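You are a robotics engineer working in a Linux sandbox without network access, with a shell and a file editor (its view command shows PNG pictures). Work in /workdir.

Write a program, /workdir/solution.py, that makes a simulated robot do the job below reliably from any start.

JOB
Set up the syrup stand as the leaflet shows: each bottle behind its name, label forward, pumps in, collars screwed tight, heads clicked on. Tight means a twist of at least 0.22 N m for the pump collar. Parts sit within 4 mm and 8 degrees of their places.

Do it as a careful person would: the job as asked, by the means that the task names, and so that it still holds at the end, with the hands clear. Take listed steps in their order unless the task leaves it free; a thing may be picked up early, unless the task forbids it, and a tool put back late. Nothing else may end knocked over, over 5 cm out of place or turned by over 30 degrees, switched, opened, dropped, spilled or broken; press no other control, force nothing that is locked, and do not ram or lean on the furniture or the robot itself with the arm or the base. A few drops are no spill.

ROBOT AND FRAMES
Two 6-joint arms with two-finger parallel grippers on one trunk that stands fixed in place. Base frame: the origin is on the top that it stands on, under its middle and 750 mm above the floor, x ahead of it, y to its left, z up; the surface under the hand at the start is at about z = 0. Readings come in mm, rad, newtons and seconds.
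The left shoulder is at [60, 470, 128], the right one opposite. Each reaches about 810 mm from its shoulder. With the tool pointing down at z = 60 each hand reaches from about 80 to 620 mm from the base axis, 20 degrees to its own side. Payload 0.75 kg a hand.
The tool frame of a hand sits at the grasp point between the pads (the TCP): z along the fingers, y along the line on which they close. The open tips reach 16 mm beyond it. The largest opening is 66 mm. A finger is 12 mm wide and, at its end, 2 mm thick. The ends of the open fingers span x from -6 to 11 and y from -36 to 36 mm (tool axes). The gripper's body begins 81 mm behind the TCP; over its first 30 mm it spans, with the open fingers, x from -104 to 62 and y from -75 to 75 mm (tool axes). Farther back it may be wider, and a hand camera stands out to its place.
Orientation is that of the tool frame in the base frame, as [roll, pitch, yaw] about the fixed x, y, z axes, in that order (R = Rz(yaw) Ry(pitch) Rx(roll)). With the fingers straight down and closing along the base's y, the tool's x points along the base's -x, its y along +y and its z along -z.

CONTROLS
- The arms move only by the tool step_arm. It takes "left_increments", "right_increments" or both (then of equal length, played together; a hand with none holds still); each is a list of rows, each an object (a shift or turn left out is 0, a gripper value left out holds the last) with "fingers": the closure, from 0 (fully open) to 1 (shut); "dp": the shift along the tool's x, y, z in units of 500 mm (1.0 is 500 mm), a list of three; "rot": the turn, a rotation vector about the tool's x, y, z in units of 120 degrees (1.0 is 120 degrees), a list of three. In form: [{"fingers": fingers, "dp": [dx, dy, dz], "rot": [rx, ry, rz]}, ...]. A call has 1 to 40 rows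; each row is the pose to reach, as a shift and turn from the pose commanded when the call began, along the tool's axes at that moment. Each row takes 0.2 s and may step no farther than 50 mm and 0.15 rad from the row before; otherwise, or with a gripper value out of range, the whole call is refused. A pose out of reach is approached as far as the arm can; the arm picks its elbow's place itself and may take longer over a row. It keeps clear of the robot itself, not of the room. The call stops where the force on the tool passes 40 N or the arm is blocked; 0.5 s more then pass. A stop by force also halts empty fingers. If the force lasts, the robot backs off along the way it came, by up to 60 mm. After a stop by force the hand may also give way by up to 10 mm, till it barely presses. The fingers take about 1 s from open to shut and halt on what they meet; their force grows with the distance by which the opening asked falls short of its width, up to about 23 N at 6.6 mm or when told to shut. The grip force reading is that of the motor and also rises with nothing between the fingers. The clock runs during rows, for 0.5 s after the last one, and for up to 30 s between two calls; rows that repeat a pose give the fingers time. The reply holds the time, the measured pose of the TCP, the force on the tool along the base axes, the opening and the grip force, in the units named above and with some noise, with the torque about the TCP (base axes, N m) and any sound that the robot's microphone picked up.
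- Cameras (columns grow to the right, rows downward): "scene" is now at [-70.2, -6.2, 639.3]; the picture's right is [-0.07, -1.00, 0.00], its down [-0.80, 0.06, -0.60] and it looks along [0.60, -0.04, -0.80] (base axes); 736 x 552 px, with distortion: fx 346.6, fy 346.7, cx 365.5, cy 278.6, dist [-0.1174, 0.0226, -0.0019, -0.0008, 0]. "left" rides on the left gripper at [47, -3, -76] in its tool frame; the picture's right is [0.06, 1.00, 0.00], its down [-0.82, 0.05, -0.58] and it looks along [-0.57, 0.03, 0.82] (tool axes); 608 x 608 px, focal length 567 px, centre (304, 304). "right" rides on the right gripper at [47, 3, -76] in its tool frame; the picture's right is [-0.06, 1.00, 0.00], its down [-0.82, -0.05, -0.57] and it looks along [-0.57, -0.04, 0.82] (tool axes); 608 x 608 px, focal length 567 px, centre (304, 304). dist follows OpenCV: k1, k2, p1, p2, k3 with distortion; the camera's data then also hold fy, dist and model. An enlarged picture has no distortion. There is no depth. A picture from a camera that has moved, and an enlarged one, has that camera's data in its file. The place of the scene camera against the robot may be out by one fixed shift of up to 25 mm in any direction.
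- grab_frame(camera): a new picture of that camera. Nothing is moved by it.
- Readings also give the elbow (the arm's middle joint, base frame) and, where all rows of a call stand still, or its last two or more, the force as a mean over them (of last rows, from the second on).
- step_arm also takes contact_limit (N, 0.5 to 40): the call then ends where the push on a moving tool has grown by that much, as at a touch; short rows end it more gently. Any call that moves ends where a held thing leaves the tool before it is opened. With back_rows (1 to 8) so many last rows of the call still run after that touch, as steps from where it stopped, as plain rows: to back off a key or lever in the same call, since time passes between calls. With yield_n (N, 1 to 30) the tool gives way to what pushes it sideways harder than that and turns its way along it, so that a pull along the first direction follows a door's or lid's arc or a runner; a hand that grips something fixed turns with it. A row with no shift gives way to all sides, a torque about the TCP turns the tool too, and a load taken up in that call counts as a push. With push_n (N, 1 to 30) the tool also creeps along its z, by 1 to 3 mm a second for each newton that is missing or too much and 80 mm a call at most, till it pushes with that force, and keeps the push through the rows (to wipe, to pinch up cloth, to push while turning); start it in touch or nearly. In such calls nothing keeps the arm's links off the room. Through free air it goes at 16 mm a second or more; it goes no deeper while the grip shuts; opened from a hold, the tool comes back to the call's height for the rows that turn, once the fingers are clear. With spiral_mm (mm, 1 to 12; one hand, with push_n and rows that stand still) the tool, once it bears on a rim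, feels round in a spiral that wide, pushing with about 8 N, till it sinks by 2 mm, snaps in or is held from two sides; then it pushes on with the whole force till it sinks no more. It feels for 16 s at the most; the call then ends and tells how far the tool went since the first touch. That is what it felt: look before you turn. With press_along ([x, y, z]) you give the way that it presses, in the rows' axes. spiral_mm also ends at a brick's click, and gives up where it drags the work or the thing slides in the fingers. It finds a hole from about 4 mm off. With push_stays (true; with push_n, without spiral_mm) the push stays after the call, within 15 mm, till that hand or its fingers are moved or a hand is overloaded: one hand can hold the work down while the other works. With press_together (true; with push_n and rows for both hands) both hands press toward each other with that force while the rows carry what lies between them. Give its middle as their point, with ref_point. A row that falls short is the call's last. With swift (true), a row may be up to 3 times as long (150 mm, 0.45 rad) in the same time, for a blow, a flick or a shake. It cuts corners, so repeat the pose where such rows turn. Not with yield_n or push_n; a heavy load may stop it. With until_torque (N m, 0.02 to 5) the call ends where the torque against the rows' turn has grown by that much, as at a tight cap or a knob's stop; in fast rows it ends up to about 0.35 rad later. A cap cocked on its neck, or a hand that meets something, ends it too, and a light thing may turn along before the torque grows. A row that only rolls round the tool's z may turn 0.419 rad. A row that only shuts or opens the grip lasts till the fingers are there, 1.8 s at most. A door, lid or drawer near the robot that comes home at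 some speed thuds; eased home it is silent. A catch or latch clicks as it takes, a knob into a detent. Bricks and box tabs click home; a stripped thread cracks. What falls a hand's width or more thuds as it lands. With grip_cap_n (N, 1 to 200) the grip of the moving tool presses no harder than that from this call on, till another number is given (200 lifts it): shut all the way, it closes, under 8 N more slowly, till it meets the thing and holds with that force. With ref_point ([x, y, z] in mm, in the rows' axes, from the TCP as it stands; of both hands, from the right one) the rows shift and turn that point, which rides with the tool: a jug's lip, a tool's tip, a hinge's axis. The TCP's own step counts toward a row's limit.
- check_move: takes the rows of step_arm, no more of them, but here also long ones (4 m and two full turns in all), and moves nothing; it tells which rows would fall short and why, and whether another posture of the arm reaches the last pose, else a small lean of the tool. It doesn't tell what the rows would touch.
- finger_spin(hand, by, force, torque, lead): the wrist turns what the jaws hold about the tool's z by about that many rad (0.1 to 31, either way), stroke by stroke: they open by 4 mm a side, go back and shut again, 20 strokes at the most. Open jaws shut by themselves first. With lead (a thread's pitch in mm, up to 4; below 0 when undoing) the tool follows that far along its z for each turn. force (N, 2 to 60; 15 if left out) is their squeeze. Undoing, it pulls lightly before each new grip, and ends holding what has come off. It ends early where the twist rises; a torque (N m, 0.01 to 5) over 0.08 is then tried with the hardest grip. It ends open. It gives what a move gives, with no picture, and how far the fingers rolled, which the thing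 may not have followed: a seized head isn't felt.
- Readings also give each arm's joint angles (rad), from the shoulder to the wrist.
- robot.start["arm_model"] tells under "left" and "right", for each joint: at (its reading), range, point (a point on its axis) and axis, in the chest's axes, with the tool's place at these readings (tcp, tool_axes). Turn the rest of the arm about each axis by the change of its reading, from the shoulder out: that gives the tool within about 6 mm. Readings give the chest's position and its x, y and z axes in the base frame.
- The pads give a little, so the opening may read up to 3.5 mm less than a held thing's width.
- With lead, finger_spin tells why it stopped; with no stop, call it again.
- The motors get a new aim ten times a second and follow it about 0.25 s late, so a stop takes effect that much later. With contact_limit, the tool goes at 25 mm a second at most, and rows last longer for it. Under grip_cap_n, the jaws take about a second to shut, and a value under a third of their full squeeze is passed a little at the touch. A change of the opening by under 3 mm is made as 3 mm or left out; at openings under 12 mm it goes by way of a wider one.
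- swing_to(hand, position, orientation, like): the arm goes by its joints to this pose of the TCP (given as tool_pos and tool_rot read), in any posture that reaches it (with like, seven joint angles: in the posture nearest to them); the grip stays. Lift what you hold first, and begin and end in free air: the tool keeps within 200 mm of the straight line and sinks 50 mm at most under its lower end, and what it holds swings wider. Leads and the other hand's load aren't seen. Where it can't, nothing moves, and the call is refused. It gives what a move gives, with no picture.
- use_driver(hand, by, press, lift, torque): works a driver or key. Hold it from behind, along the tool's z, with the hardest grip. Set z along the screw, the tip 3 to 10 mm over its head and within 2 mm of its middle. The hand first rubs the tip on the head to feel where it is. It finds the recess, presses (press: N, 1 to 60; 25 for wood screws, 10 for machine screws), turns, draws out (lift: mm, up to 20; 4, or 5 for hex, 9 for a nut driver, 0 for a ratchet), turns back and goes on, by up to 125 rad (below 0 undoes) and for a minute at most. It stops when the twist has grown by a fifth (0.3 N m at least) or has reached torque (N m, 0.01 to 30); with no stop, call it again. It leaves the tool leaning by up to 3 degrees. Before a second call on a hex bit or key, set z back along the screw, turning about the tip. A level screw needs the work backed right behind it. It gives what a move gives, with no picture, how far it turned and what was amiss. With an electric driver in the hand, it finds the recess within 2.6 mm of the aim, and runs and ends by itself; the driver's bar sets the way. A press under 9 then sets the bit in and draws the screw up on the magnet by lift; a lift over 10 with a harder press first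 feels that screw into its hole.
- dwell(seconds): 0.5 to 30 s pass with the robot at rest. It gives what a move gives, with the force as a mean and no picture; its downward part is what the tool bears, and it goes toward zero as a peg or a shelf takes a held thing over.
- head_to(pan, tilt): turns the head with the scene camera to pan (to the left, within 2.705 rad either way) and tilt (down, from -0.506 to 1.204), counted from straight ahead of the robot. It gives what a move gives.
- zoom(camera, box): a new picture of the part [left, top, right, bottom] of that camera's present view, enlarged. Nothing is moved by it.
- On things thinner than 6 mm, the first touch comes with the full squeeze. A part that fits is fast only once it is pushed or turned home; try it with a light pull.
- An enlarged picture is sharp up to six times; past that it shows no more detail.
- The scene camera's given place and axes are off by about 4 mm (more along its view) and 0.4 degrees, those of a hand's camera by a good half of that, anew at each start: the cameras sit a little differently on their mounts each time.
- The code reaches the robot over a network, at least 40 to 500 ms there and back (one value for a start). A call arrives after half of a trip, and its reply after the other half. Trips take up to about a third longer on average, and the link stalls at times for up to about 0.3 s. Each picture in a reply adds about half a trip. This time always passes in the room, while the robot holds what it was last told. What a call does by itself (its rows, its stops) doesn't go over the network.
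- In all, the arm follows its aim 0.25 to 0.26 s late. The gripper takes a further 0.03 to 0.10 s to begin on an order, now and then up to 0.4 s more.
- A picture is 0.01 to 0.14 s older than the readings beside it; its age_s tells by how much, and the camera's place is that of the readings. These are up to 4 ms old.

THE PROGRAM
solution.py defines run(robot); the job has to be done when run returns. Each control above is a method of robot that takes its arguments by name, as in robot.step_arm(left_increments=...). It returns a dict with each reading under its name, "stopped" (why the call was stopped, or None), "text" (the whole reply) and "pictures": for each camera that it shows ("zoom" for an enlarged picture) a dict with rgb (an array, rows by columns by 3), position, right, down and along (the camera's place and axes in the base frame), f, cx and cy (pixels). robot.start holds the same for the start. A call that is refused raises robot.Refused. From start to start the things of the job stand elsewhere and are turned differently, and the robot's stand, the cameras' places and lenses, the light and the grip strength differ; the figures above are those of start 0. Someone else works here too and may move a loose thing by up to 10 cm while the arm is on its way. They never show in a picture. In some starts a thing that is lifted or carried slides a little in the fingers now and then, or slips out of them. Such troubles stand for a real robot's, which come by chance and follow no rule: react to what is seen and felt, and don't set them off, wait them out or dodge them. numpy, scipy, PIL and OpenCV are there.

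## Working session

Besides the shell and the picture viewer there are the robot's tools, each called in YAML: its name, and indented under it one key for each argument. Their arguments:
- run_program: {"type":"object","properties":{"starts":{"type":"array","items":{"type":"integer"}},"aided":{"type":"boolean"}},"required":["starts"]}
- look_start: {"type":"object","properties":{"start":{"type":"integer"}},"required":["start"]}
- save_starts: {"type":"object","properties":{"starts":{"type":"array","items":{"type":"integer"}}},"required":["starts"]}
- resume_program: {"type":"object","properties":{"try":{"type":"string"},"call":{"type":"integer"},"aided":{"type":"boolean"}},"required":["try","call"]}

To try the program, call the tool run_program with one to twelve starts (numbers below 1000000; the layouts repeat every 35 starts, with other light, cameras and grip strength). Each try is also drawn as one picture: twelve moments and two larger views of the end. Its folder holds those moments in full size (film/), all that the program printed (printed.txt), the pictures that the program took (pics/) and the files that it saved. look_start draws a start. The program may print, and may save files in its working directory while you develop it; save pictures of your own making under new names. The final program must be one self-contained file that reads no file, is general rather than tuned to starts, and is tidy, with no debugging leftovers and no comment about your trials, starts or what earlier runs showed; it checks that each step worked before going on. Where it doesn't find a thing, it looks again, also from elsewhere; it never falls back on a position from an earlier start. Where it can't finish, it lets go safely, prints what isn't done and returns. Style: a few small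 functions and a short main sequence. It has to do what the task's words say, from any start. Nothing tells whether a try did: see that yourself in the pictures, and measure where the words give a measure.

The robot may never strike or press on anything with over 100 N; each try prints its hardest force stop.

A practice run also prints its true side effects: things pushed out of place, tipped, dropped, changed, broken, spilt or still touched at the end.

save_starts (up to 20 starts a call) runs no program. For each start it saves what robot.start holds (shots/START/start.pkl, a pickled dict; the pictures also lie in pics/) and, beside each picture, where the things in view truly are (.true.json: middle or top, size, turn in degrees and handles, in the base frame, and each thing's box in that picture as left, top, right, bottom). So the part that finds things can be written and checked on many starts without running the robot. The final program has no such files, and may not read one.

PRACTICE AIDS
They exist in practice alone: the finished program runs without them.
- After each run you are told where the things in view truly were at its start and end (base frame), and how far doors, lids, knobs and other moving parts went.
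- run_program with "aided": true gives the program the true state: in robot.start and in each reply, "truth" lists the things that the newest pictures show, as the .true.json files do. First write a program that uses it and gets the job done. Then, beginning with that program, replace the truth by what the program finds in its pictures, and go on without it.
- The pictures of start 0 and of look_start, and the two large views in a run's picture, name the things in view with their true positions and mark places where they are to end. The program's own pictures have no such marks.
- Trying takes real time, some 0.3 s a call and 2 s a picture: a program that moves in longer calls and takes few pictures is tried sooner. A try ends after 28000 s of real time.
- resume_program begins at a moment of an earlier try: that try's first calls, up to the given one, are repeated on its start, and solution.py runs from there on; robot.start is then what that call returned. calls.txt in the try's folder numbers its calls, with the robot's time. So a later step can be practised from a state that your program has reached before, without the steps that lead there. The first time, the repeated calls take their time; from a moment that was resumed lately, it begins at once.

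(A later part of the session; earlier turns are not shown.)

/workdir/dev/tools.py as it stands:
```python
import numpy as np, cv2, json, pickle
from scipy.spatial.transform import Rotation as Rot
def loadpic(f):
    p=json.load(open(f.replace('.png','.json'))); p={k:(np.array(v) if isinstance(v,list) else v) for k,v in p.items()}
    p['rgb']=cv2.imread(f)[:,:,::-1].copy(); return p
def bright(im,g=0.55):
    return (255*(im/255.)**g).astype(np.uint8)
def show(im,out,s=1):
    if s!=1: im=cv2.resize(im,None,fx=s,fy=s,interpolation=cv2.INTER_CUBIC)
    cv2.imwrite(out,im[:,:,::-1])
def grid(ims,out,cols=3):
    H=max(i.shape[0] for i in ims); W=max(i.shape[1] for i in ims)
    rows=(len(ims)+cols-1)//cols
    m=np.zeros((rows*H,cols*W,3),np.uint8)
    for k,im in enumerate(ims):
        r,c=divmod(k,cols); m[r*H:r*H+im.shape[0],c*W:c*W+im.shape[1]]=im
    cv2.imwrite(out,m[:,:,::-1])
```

run_program:
  starts: [4,5,7,9,10,12,15,20,23,25,28,30]
  aided: true

```text
start 4: the program ran to its end; ended at 7 s after 7 calls; force stops 0; side effects: none; picture: runs/019_start4/film.png
truly, at the start (base frame, mm): vanilla syrup middle [292.0, 101.0, 66.0], turned 94.0 degrees; dip pump middle [383.0, -255.0, 82.0], turned -90.0 degrees; cherry syrup middle [390.0, 85.0, 66.0], turned -106.0 degrees; dip pump middle [383.0, -310.0, 82.0], turned -90.0 degrees; mint syrup middle [220.0, 109.0, 66.0], turned -95.0 degrees; dip pump middle [383.0, -365.0, 82.0], turned -90.0 degrees; pump collar middle [104.0, -263.0, 10.0], turned -74.0 degrees; pump head middle [183.0, -318.0, 10.0], turned -174.0 degrees; pump collar middle [379.0, -147.0, 10.0], turned -79.0 degrees; pump head middle [263.0, -386.0, 10.0], turned -19.0 degrees; pump collar middle [304.0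, -253.0, 10.0], turned -82.0 degrees; pump head middle [321.0, -369.0, 10.0], turned 4.0 degrees; mill case middle [313.0, 610.0, 53.0], turned -90.0 degrees; thumb nut middle [263.0, 470.0, 9.0], turned -90.0 degrees; domed thumb nut middle [333.0, 470.0, 10.0], turned -90.0 degrees; thumb nut middle [198.0, 470.0, 9.0], turned -90.0 degrees
truly, at the end (base frame, mm): vanilla syrup middle [292.0, 101.0, 66.0], turned 94.0 degrees; dip pump middle [383.0, -255.0, 82.0], turned -90.0 degrees; cherry syrup middle [390.0, 85.0, 66.0], turned -106.0 degrees; dip pump middle [383.0, -310.0, 82.0], turned -90.0 degrees; mint syrup middle [220.0, 109.0, 66.0], turned -95.0 degrees; dip pump middle [383.0, -365.0, 82.0], turned -90.0 degrees; pump collar middle [104.0, -263.0, 10.0], turned -74.0 degrees; pump head middle [183.0, -318.0, 10.0], turned -174.0 degrees; pump collar middle [379.0, -147.0, 10.0], turned -79.0 degrees; pump head middle [263.0, -386.0, 10.0], turned -19.0 degrees; pump collar middle [304.0, -253.0, 10.0], turned -82.0 degrees; pump head middle [321.0, -369.0, 10.0], turned 4.0 degrees; mill case middle [313.0, 610.0, 53.0], turned -90.0 degrees; domed thumb nut middle [333.0, 470.0, 10.0], turned -90.0 degrees; thumb nut middle [263.0, 470.0, 9.0], turned -90.0 degrees; crank middle [391.0, 401.0, 19.0], turned -93.0 degrees

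start 5: the program ran to its end; ended at 6 s after 7 calls; force stops 0; side effects: none; picture: runs/019_start5/film.png
truly, at the start (base frame, mm): vanilla syrup middle [326.0, 188.0, 66.0], turned 124.0 degrees; dip pump middle [383.0, -255.0, 82.0], turned -90.0 degrees; cherry syrup middle [391.0, 51.0, 66.0], turned -119.0 degrees; dip pump middle [383.0, -310.0, 82.0], turned -90.0 degrees; mint syrup middle [242.0, 157.0, 66.0], turned -64.0 degrees; dip pump middle [383.0, -365.0, 82.0], turned -90.0 degrees; pump collar middle [158.0, -138.0, 10.0], turned -87.0 degrees; pump head middle [154.0, -373.0, 10.0], turned 0.0 degrees; pump collar middle [253.0, -298.0, 10.0], turned 1.0 degrees; pump head middle [210.0, -370.0, 10.0], turned -3.0 degrees; pump collar middle [418.0, -170.0, 10.0], turned -62.0 degrees; pump head middle [268.0, -404.0, 10.0], turned 23.0 degrees; mill case middle [313.0, 610.0, 53.0], turned -90.0 degrees; thumb nut middle [263.0, 470.0, 9.0], turned -90.0 degrees; domed thumb nut middle [333.0, 470.0, 10.0], turned -90.0 degrees; thumb nut middle [198.0, 470.0, 9.0], turned -90.0 degrees
truly, at the end (base frame, mm): vanilla syrup middle [326.0, 188.0, 66.0], turned 124.0 degrees; dip pump middle [383.0, -255.0, 82.0], turned -90.0 degrees; cherry syrup middle [391.0, 51.0, 66.0], turned -119.0 degrees; dip pump middle [383.0, -310.0, 82.0], turned -90.0 degrees; mint syrup middle [242.0, 157.0, 66.0], turned -64.0 degrees; dip pump middle [383.0, -365.0, 82.0], turned -90.0 degrees; pump collar middle [158.0, -138.0, 10.0], turned -87.0 degrees; pump head middle [154.0, -373.0, 10.0], turned 0.0 degrees; pump collar middle [253.0, -298.0, 10.0], turned 1.0 degrees; pump head middle [210.0, -370.0, 10.0],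 turned -3.0 degrees; pump collar middle [418.0, -170.0, 10.0], turned -62.0 degrees; pump head middle [268.0, -404.0, 10.0], turned 23.0 degrees; mill case middle [313.0, 610.0, 53.0], turned -90.0 degrees; domed thumb nut middle [333.0, 470.0, 10.0], turned -90.0 degrees; thumb nut middle [263.0, 470.0, 9.0], turned -90.0 degrees; crank middle [391.0, 401.0, 19.0], turned -93.0 degrees

start 7: the program ran to its end; ended at 7 s after 7 calls; force stops 0; side effects: none; picture: runs/019_start7/film.png
truly, at the start (base frame, mm): vanilla syrup middle [302.0, 189.0, 66.0], turned -91.0 degrees; dip pump middle [383.0, -255.0, 82.0], turned -90.0 degrees; cherry syrup middle [392.0, 2.0, 66.0], turned 82.0 degrees; dip pump middle [383.0, -310.0, 82.0], turned -90.0 degrees; mint syrup middle [99.0, 87.0, 66.0], turned -60.0 degrees; dip pump middle [383.0, -365.0, 82.0], turned -90.0 degrees; pump collar middle [171.0, -219.0, 10.0], turned -110.0 degrees; pump head middle [65.0, -283.0, 10.0], turned -25.0 degrees; pump collar middle [355.0, -181.0, 10.0], turned -85.0 degrees; pump head middle [190.0, -378.0, 10.0], turned -36.0 degrees; pump collar middle [200.0, -282.0, 10.0], turned -142.0 degrees; pump head middle [307.0, -285.0, 10.0], turned -20.0 degrees; mill case middle [313.0, 610.0, 53.0], turned -90.0 degrees; thumb nut middle [263.0, 470.0, 9.0], turned -90.0 degrees; domed thumb nut middle [333.0, 470.0, 10.0], turned -90.0 degrees; thumb nut middle [198.0, 470.0, 9.0], turned -90.0 degrees
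truly, at the end (base frame, mm): vanilla syrup middle [302.0, 189.0, 66.0], turned -91.0 degrees; dip pump middle [383.0, -255.0, 82.0], turned -90.0 degrees; cherry syrup middle [392.0, 2.0, 66.0], turned 82.0 degrees; dip pump middle [383.0, -310.0, 82.0], turned -90.0 degrees; mint syrup middle [99.0, 87.0, 66.0], turned -60.0 degrees; dip pump middle [383.0, -365.0, 82.0], turned -90.0 degrees; pump collar middle [171.0, -219.0, 10.0], turned -110.0 degrees; pump head middle [65.0, -283.0, 10.0], turned -25.0 degrees; pump collar middle [355.0, -181.0, 10.0], turned -85.0 degrees; pump head middle [190.0, -378.0, 10.0], turned -36.0 degrees; pump collar middle [200.0, -282.0, 10.0], turned -142.0 degrees; pump head middle [307.0, -285.0, 10.0], turned -20.0 degrees; mill case middle [313.0, 610.0, 53.0], turned -90.0 degrees; domed thumb nut middle [333.0, 470.0, 10.0], turned -90.0 degrees; thumb nut middle [263.0, 470.0, 9.0], turned -90.0 degrees; crank middle [391.0, 401.0, 19.0], turned -93.0 degrees

start 9: the program ran to its end; ended at 8 s after 7 calls; force stops 0; side effects: none; picture: runs/019_start9/film.png
truly, at the start (base frame, mm): vanilla syrup middle [325.0, 235.0, 66.0], turned -103.0 degrees; dip pump middle [383.0, -255.0, 82.0], turned -90.0 degrees; cherry syrup middle [372.0, 76.0, 66.0], turned -107.0 degrees; dip pump middle [383.0, -310.0, 82.0], turned -90.0 degrees; mint syrup middle [121.0, 102.0, 66.0], turned -112.0 degrees; dip pump middle [383.0, -365.0, 82.0], turned -90.0 degrees; pump collar middle [124.0, -251.0, 10.0], turned -48.0 degrees; pump head middle [106.0, -330.0, 10.0], turned -4.0 degrees; pump collar middle [149.0, -169.0, 10.0], turned -91.0 degrees; pump head middle [253.0, -392.0, 10.0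], turned -57.0 degrees; pump collar middle [228.0, -248.0, 10.0], turned -92.0 degrees; pump head middle [317.0, -311.0, 10.0], turned -14.0 degrees; mill case middle [313.0, 610.0, 53.0], turned -90.0 degrees; thumb nut middle [263.0, 470.0, 9.0], turned -90.0 degrees; domed thumb nut middle [333.0, 470.0, 10.0], turned -90.0 degrees; thumb nut middle [198.0, 470.0, 9.0], turned -90.0 degrees
truly, at the end (base frame, mm): vanilla syrup middle [325.0, 235.0, 66.0], turned -103.0 degrees; dip pump middle [383.0, -255.0, 82.0], turned -90.0 degrees; cherry syrup middle [372.0, 76.0, 66.0], turned -107.0 degrees; dip pump middle [383.0, -310.0, 82.0], turned -90.0 degrees; mint syrup middle [121.0, 102.0, 66.0], turned -112.0 degrees; dip pump middle [383.0, -365.0, 82.0], turned -90.0 degrees; pump collar middle [124.0, -251.0, 10.0], turned -48.0 degrees; pump head middle [106.0, -330.0, 10.0], turned -4.0 degrees; pump collar middle [149.0, -169.0, 10.0], turned -91.0 degrees; pump head middle [253.0, -392.0, 10.0], turned -57.0 degrees; pump collar middle [228.0, -248.0, 10.0], turned -92.0 degrees; pump head middle [317.0, -311.0, 10.0], turned -14.0 degrees; mill case middle [313.0, 610.0, 53.0], turned -90.0 degrees; domed thumb nut middle [333.0, 470.0, 10.0], turned -90.0 degrees; thumb nut middle [263.0, 470.0, 9.0], turned -90.0 degrees; crank middle [391.0, 401.0, 19.0], turned -93.0 degrees

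start 10: the program ran to its end; ended at 7 s after 7 calls; force stops 0; side effects: none; picture: runs/019_start10/film.png
truly, at the start (base frame, mm): vanilla syrup middle [324.0, 176.0, 66.0], turned 26.0 degrees; dip pump middle [383.0, -255.0, 82.0], turned -90.0 degrees; cherry syrup middle [389.0, 92.0, 66.0], turned -51.0 degrees; dip pump middle [383.0, -310.0, 82.0], turned -90.0 degrees; mint syrup middle [140.0, 24.0, 66.0], turned -75.0 degrees; dip pump middle [383.0, -365.0, 82.0], turned -90.0 degrees; pump collar middle [79.0, -190.0, 10.0], turned -67.0 degrees; pump head middle [176.0, -342.0, 10.0], turned -16.0 degrees; pump collar middle [148.0, -245.0, 10.0], turned -83.0 degrees; pump head middle [273.0, -273.0, 10.0], turned 21.0 degrees; pump collar middle [352.0, -138.0, 10.0], turned -89.0 degrees; pump head middle [438.0, -254.0, 10.0], turned -2.0 degrees; crank middle [391.0, 401.0, 19.0], turned -93.0 degrees; domed thumb nut middle [333.0, 470.0, 10.0], turned -90.0 degrees; mill case middle [313.0, 610.0, 53.0], turned -90.0 degrees; mill leaflet middle [567.0, 610.0, 133.0], turned -90.0 degrees
truly, at the end (base frame, mm): vanilla syrup middle [324.0, 176.0, 66.0], turned 26.0 degrees; dip pump middle [383.0, -255.0, 82.0], turned -90.0 degrees; cherry syrup middle [389.0, 92.0, 66.0], turned -51.0 degrees; dip pump middle [383.0, -310.0, 82.0], turned -90.0 degrees; mint syrup middle [140.0, 24.0, 66.0], turned -75.0 degrees; dip pump middle [383.0, -365.0, 82.0], turned -90.0 degrees; pump collar middle [79.0, -190.0, 10.0], turned -67.0 degrees; pump head middle [176.0, -342.0, 10.0], turned -16.0 degrees; pump collar middle [148.0, -245.0, 10.0], turned -83.0 degrees; pump head middle [273.0, -273.0, 10.0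], turned 21.0 degrees; pump collar middle [352.0, -138.0, 10.0], turned -89.0 degrees; pump head middle [438.0, -254.0, 10.0], turned -2.0 degrees; mill case middle [313.0, 610.0, 53.0], turned -90.0 degrees; domed thumb nut middle [333.0, 470.0, 10.0], turned -90.0 degrees; thumb nut middle [263.0, 470.0, 9.0], turned -90.0 degrees; crank middle [391.0, 401.0, 19.0], turned -93.0 degrees

start 12: the program ran to its end; ended at 8 s after 7 calls; force stops 0; side effects: none; picture: runs/019_start12/film.png
truly, at the start (base frame, mm): vanilla syrup middle [293.0, 110.0, 66.0], turned 94.0 degrees; dip pump middle [383.0, -255.0, 82.0], turned -90.0 degrees; cherry syrup middle [408.0, 82.0, 66.0], turned 5.0 degrees; dip pump middle [383.0, -310.0, 82.0], turned -90.0 degrees; mint syrup middle [200.0, 126.0, 66.0], turned -92.0 degrees; dip pump middle [383.0, -365.0, 82.0], turned -90.0 degrees; pump collar middle [87.0, -174.0, 10.0], turned -52.0 degrees; pump head middle [91.0, -302.0, 10.0], turned 20.0 degrees; pump collar middle [169.0, -253.0, 10.0], turned -64.0 degrees; pump head middle [162.0, -343.0, 10.0], turned -10.0 degrees; pump collar middle [264.0, -272.0, 10.0], turned -91.0 degrees; pump head middle [298.0, -375.0, 10.0], turned 11.0 degrees; mill case middle [313.0, 610.0, 53.0], turned -90.0 degrees; thumb nut middle [263.0, 470.0, 9.0], turned -90.0 degrees; domed thumb nut middle [333.0, 470.0, 10.0], turned -90.0 degrees; thumb nut middle [198.0, 470.0, 9.0], turned -90.0 degrees
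truly, at the end (base frame, mm): vanilla syrup middle [293.0, 110.0, 66.0], turned 94.0 degrees; dip pump middle [383.0, -255.0, 82.0], turned -90.0 degrees; cherry syrup middle [408.0, 82.0, 66.0], turned 5.0 degrees; dip pump middle [383.0, -310.0, 82.0], turned -90.0 degrees; mint syrup middle [200.0, 126.0, 66.0], turned -92.0 degrees; dip pump middle [383.0, -365.0, 82.0], turned -90.0 degrees; pump collar middle [87.0, -174.0, 10.0], turned -52.0 degrees; pump head middle [91.0, -302.0, 10.0], turned 20.0 degrees; pump collar middle [169.0, -253.0, 10.0], turned -64.0 degrees; pump head middle [162.0, -343.0, 10.0], turned -10.0 degrees; pump collar middle [264.0, -272.0, 10.0], turned -91.0 degrees; pump head middle [298.0, -375.0, 10.0], turned 11.0 degrees; mill case middle [313.0, 610.0, 53.0], turned -90.0 degrees; domed thumb nut middle [333.0, 470.0, 10.0], turned -90.0 degrees; thumb nut middle [263.0, 470.0, 9.0], turned -90.0 degrees; crank middle [391.0, 401.0, 19.0], turned -93.0 degrees

start 15: the program ran to its end; ended at 6 s after 7 calls; force stops 0; side effects: none; picture: runs/019_start15/film.png
truly, at the start (base frame, mm): vanilla syrup middle [190.0, 266.0, 66.0], turned -110.0 degrees; dip pump middle [383.0, -205.0, 82.0], turned -90.0 degrees; cherry syrup middle [395.0, 112.0, 66.0], turned 86.0 degrees; dip pump middle [383.0, -260.0, 82.0], turned -90.0 degrees; mint syrup middle [146.0, 154.0, 66.0], turned -75.0 degrees; dip pump middle [383.0, -315.0, 82.0], turned -90.0 degrees; pump collar middle [125.0, -183.0, 10.0], turned -74.0 degrees; pump head middle [199.0, -319.0, 10.0], turned -11.0 degrees; pump collar middle [268.0, -214.0, 10.0], turned -89.0 degrees; pump head middle [340.0, -198.0, 10.0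], turned 2.0 degrees; pump collar middle [344.0, -117.0, 10.0], turned -102.0 degrees; pump head middle [299.0, -309.0, 10.0], turned -7.0 degrees; thumb nut middle [263.0, 520.0, 9.0], turned -90.0 degrees; domed thumb nut middle [333.0, 520.0, 10.0], turned -90.0 degrees; grounds drawer middle [248.0, 409.0, 21.0], turned -86.0 degrees; crank middle [391.0, 451.0, 19.0], turned -93.0 degrees
truly, at the end (base frame, mm): vanilla syrup middle [190.0, 266.0, 66.0], turned -110.0 degrees; dip pump middle [383.0, -205.0, 82.0], turned -90.0 degrees; cherry syrup middle [395.0, 112.0, 66.0], turned 86.0 degrees; dip pump middle [383.0, -260.0, 82.0], turned -90.0 degrees; mint syrup middle [146.0, 154.0, 66.0], turned -75.0 degrees; dip pump middle [383.0, -315.0, 82.0], turned -90.0 degrees; pump collar middle [125.0, -183.0, 10.0], turned -74.0 degrees; pump head middle [199.0, -319.0, 10.0], turned -11.0 degrees; pump collar middle [268.0, -214.0, 10.0], turned -89.0 degrees; pump head middle [340.0, -198.0, 10.0], turned 2.0 degrees; pump collar middle [344.0, -117.0, 10.0], turned -102.0 degrees; pump head middle [299.0, -309.0, 10.0], turned -7.0 degrees; domed thumb nut middle [333.0, 520.0, 10.0], turned -90.0 degrees; thumb nut middle [263.0, 520.0, 9.0], turned -90.0 degrees; crank middle [391.0, 451.0, 19.0], turned -93.0 degrees; grounds drawer middle [248.0, 409.0, 21.0], turned -86.0 degrees

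start 20: the program ran to its end; ended at 8 s after 7 calls; force stops 0; side effects: none; picture: runs/019_start20/film.png
truly, at the start (base frame, mm): vanilla syrup middle [258.0, 182.0, 66.0], turned -80.0 degrees; dip pump middle [383.0, -255.0, 82.0], turned -90.0 degrees; cherry syrup middle [382.0, -6.0, 66.0], turned -126.0 degrees; dip pump middle [383.0, -310.0, 82.0], turned -90.0 degrees; mint syrup middle [152.0, 57.0, 66.0], turned -117.0 degrees; dip pump middle [383.0, -365.0, 82.0], turned -90.0 degrees; pump collar middle [113.0, -188.0, 10.0], turned 55.0 degrees; pump head middle [122.0, -342.0, 10.0], turned 16.0 degrees; pump collar middle [357.0, -180.0, 10.0], turned -88.0 degrees; pump head middle [242.0, -378.0, 10.0], turned 28.0 degrees; pump collar middle [418.0, -146.0, 10.0], turned 67.0 degrees; pump head middle [240.0, -292.0, 10.0], turned -27.0 degrees; crank middle [391.0, 401.0, 19.0], turned -93.0 degrees; domed thumb nut middle [333.0, 470.0, 10.0], turned -90.0 degrees; mill case middle [313.0, 610.0, 53.0], turned -90.0 degrees; mill leaflet middle [567.0, 610.0, 133.0], turned -90.0 degrees
truly, at the end (base frame, mm): vanilla syrup middle [258.0, 182.0, 66.0], turned -80.0 degrees; dip pump middle [383.0, -255.0, 82.0], turned -90.0 degrees; cherry syrup middle [382.0, -6.0, 66.0], turned -126.0 degrees; dip pump middle [383.0, -310.0, 82.0], turned -90.0 degrees; mint syrup middle [152.0, 57.0, 66.0], turned -117.0 degrees; dip pump middle [383.0, -365.0, 82.0], turned -90.0 degrees; pump collar middle [113.0, -188.0, 10.0], turned 55.0 degrees; pump head middle [122.0, -342.0, 10.0], turned 16.0 degrees; pump collar middle [357.0, -180.0, 10.0], turned -88.0 degrees; pump head middle [242.0, -378.0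, 10.0], turned 28.0 degrees; pump collar middle [418.0, -146.0, 10.0], turned 67.0 degrees; pump head middle [240.0, -292.0, 10.0], turned -27.0 degrees; mill case middle [313.0, 610.0, 53.0], turned -90.0 degrees; domed thumb nut middle [333.0, 470.0, 10.0], turned -90.0 degrees; thumb nut middle [263.0, 470.0, 9.0], turned -90.0 degrees; crank middle [391.0, 401.0, 19.0], turned -93.0 degrees

start 23: the program ran to its end; ended at 7 s after 7 calls; force stops 0; side effects: none; picture: runs/019_start23/film.png
truly, at the start (base frame, mm): vanilla syrup middle [155.0, 225.0, 66.0], turned 80.0 degrees; dip pump middle [383.0, -255.0, 82.0], turned -90.0 degrees; cherry syrup middle [424.0, 114.0, 66.0], turned -92.0 degrees; dip pump middle [383.0, -310.0, 82.0], turned -90.0 degrees; mint syrup middle [124.0, 11.0, 66.0], turned -120.0 degrees; dip pump middle [383.0, -365.0, 82.0], turned -90.0 degrees; pump collar middle [125.0, -237.0, 10.0], turned 155.0 degrees; pump head middle [151.0, -327.0, 10.0], turned -20.0 degrees; pump collar middle [233.0, -267.0, 10.0], turned -171.0 degrees; pump head middle [244.0, -357.0, 10.0], turned -22.0 degrees; pump collar middle [293.0, -268.0, 10.0], turned 140.0 degrees; pump head middle [331.0, -348.0, 10.0], turned -5.0 degrees; mill case middle [313.0, 610.0, 53.0], turned -90.0 degrees; thumb nut middle [263.0, 470.0, 9.0], turned -90.0 degrees; domed thumb nut middle [333.0, 470.0, 10.0], turned -90.0 degrees; thumb nut middle [198.0, 470.0, 9.0], turned -90.0 degrees
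truly, at the end (base frame, mm): vanilla syrup middle [155.0, 225.0, 66.0], turned 80.0 degrees; dip pump middle [383.0, -255.0, 82.0], turned -90.0 degrees; cherry syrup middle [424.0, 114.0, 66.0], turned -92.0 degrees; dip pump middle [383.0, -310.0, 82.0], turned -90.0 degrees; mint syrup middle [124.0, 11.0, 66.0], turned -120.0 degrees; dip pump middle [383.0, -365.0, 82.0], turned -90.0 degrees; pump collar middle [125.0, -237.0, 10.0], turned 155.0 degrees; pump head middle [151.0, -327.0, 10.0], turned -20.0 degrees; pump collar middle [233.0, -267.0, 10.0], turned -171.0 degrees; pump head middle [244.0, -357.0, 10.0], turned -22.0 degrees; pump collar middle [293.0, -268.0, 10.0], turned 140.0 degrees; pump head middle [331.0, -348.0, 10.0], turned -5.0 degrees; mill case middle [313.0, 610.0, 53.0], turned -90.0 degrees; domed thumb nut middle [333.0, 470.0, 10.0], turned -90.0 degrees; thumb nut middle [263.0, 470.0, 9.0], turned -90.0 degrees; crank middle [391.0, 401.0, 19.0], turned -93.0 degrees

start 25: the program ran to its end; ended at 7 s after 7 calls; force stops 0; side effects: none; picture: runs/019_start25/film.png
truly, at the start (base frame, mm): vanilla syrup middle [247.0, 154.0, 66.0], turned -94.0 degrees; dip pump middle [383.0, -305.0, 82.0], turned -90.0 degrees; cherry syrup middle [373.0, 107.0, 66.0], turned 34.0 degrees; dip pump middle [383.0, -360.0, 82.0], turned -90.0 degrees; mint syrup middle [282.0, 67.0, 66.0], turned -96.0 degrees; dip pump middle [383.0, -415.0, 82.0], turned -90.0 degrees; pump collar middle [163.0, -223.0, 10.0], turned -84.0 degrees; pump head middle [138.0, -353.0, 10.0], turned -101.0 degrees; pump collar middle [157.0, -286.0, 10.0], turned -113.0 degrees; pump head middle [194.0, -431.0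, 10.0], turned -22.0 degrees; pump collar middle [271.0, -306.0, 10.0], turned -107.0 degrees; pump head middle [261.0, -368.0, 10.0], turned 88.0 degrees; mill case middle [313.0, 560.0, 53.0], turned -90.0 degrees; thumb nut middle [263.0, 420.0, 9.0], turned -90.0 degrees; domed thumb nut middle [333.0, 420.0, 10.0], turned -90.0 degrees; thumb nut middle [198.0, 420.0, 9.0], turned -90.0 degrees
truly, at the end (base frame, mm): vanilla syrup middle [247.0, 154.0, 66.0], turned -94.0 degrees; dip pump middle [383.0, -305.0, 82.0], turned -90.0 degrees; cherry syrup middle [373.0, 107.0, 66.0], turned 34.0 degrees; dip pump middle [383.0, -360.0, 82.0], turned -90.0 degrees; mint syrup middle [282.0, 67.0, 66.0], turned -96.0 degrees; dip pump middle [383.0, -415.0, 82.0], turned -90.0 degrees; pump collar middle [163.0, -223.0, 10.0], turned -84.0 degrees; pump head middle [138.0, -353.0, 10.0], turned -101.0 degrees; pump collar middle [157.0, -286.0, 10.0], turned -113.0 degrees; pump head middle [194.0, -431.0, 10.0], turned -22.0 degrees; pump collar middle [271.0, -306.0, 10.0], turned -107.0 degrees; pump head middle [261.0, -368.0, 10.0], turned 88.0 degrees; mill case middle [313.0, 560.0, 53.0], turned -90.0 degrees; domed thumb nut middle [333.0, 420.0, 10.0], turned -90.0 degrees; thumb nut middle [263.0, 420.0, 9.0], turned -90.0 degrees; thumb nut middle [198.0, 420.0, 9.0], turned -90.0 degrees

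start 28: the program ran to its end; ended at 6 s after 7 calls; force stops 0; side effects: none; picture: runs/019_start28/film.png
truly, at the start (base frame, mm): vanilla syrup middle [335.0, 253.0, 66.0], turned -71.0 degrees; dip pump middle [383.0, -205.0, 82.0], turned -90.0 degrees; cherry syrup middle [326.0, 166.0, 66.0], turned -109.0 degrees; dip pump middle [383.0, -260.0, 82.0], turned -90.0 degrees; mint syrup middle [154.0, 172.0, 66.0], turned -60.0 degrees; dip pump middle [383.0, -315.0, 82.0], turned -90.0 degrees; pump collar middle [112.0, -189.0, 10.0], turned -84.0 degrees; pump head middle [160.0, -270.0, 10.0], turned -45.0 degrees; pump collar middle [244.0, -219.0, 10.0], turned -91.0 degrees; pump head middle [228.0, -293.0, 10.0], turned -18.0 degrees; pump collar middle [367.0, -123.0, 10.0], turned -96.0 degrees; pump head middle [307.0, -213.0, 10.0], turned 3.0 degrees; crank middle [391.0, 451.0, 19.0], turned -93.0 degrees; domed thumb nut middle [333.0, 520.0, 10.0], turned -90.0 degrees; thumb nut middle [263.0, 520.0, 9.0], turned -90.0 degrees; grounds drawer middle [248.0, 409.0, 21.0], turned -86.0 degrees
truly, at the end (base frame, mm): vanilla syrup middle [335.0, 253.0, 66.0], turned -71.0 degrees; dip pump middle [383.0, -205.0, 82.0], turned -90.0 degrees; cherry syrup middle [326.0, 166.0, 66.0], turned -109.0 degrees; dip pump middle [383.0, -260.0, 82.0], turned -90.0 degrees; mint syrup middle [154.0, 172.0, 66.0], turned -60.0 degrees; dip pump middle [383.0, -315.0, 82.0], turned -90.0 degrees; pump collar middle [112.0, -189.0, 10.0], turned -84.0 degrees; pump head middle [160.0, -270.0, 10.0], turned -45.0 degrees; pump collar middle [244.0, -219.0, 10.0], turned -91.0 degrees; pump head middle [228.0, -293.0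, 10.0], turned -18.0 degrees; pump collar middle [367.0, -123.0, 10.0], turned -96.0 degrees; pump head middle [307.0, -213.0, 10.0], turned 3.0 degrees; domed thumb nut middle [333.0, 520.0, 10.0], turned -90.0 degrees; crank middle [391.0, 451.0, 19.0], turned -93.0 degrees; thumb nut middle [263.0, 520.0, 9.0], turned -90.0 degrees; grounds drawer middle [248.0, 409.0, 21.0], turned -86.0 degrees

start 30: the program ran to its end; ended at 7 s after 7 calls; force stops 0; side effects: none; picture: runs/019_start30/film.png
truly, at the start (base frame, mm): vanilla syrup middle [292.0, 239.0, 66.0], turned 75.0 degrees; dip pump middle [383.0, -205.0, 82.0], turned -90.0 degrees; cherry syrup middle [387.0, 160.0, 66.0], turned -82.0 degrees; dip pump middle [383.0, -260.0, 82.0], turned -90.0 degrees; mint syrup middle [94.0, 102.0, 66.0], turned -66.0 degrees; dip pump middle [383.0, -315.0, 82.0], turned -90.0 degrees; pump collar middle [103.0, -160.0, 10.0], turned -94.0 degrees; pump head middle [293.0, -217.0, 10.0], turned 8.0 degrees; pump collar middle [356.0, -133.0, 10.0], turned -14.0 degrees; pump head middle [128.0, -297.0, 10.0], turned -23.0 degrees; pump collar middle [225.0, -236.0, 10.0], turned -90.0 degrees; pump head middle [223.0, -299.0, 10.0], turned -119.0 degrees; crank middle [391.0, 451.0, 19.0], turned -93.0 degrees; domed thumb nut middle [333.0, 520.0, 10.0], turned -90.0 degrees; thumb nut middle [263.0, 520.0, 9.0], turned -90.0 degrees; grounds drawer middle [248.0, 409.0, 21.0], turned -86.0 degrees
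truly, at the end (base frame, mm): vanilla syrup middle [292.0, 239.0, 66.0], turned 75.0 degrees; dip pump middle [383.0, -205.0, 82.0], turned -90.0 degrees; cherry syrup middle [387.0, 160.0, 66.0], turned -82.0 degrees; dip pump middle [383.0, -260.0, 82.0], turned -90.0 degrees; mint syrup middle [94.0, 102.0, 66.0], turned -66.0 degrees; dip pump middle [383.0, -315.0, 82.0], turned -90.0 degrees; pump collar middle [103.0, -160.0, 10.0], turned -94.0 degrees; pump head middle [293.0, -217.0, 10.0], turned 8.0 degrees; pump collar middle [356.0, -133.0, 10.0], turned -14.0 degrees; pump head middle [128.0, -297.0, 10.0], turned -23.0 degrees; pump collar middle [225.0, -236.0, 10.0], turned -90.0 degrees; pump head middle [223.0, -299.0, 10.0], turned -119.0 degrees; domed thumb nut middle [333.0, 520.0, 10.0], turned -90.0 degrees; crank middle [391.0, 451.0, 19.0], turned -93.0 degrees; thumb nut middle [263.0, 520.0, 9.0], turned -90.0 degrees; grounds drawer middle [248.0, 409.0, 21.0], turned -86.0 degrees
```

```bash
cd /workdir; cat runs/019_start15/log.txt runs/019_start30/log.txt; python3 -c "
import pickle,cv2,numpy as np,sys
sys.path.insert(0,'dev')
from tools import *
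ims=[]
for s in (4,5,7,9,10,12,15,20,23,25,28,30):
    d=pickle.load(open(f'runs/019_start{s}/out.pkl','rb'))
    ims+= [cv2.resize(d['all']['rgb'],(480,350),interpolation=cv2.INTER_AREA)]
grid(ims,'tmp/a.png',4)
"
```

```text
all [  0.     0.   736.   460.83] (550, 736, 3) 390.7 363.8 282.5 [ 0.5   0.   -0.87]
L [ 19.77 123.79 430.4  444.67] (550, 736, 3) 693.9 613.7 264.5 [ 0.5   0.   -0.87]
R [386.67 123.9  736.   444.87] (550, 736, 3) 684.1 74.3 264.4 [ 0.5   0.   -0.87]
all [  0.    51.64 736.   417.09] (550, 736, 3) 285.4 363.7 283.7 [ 0.5  -0.   -0.87]
L [103.36 162.   414.24 404.98] (550, 736, 3) 696.4 615.6 262.9 [ 0.5  -0.   -0.87]
R [380.86 161.79 717.62 404.62] (550, 736, 3) 626.4 -27.3 263.6 [ 0.5  -0.   -0.87]
```

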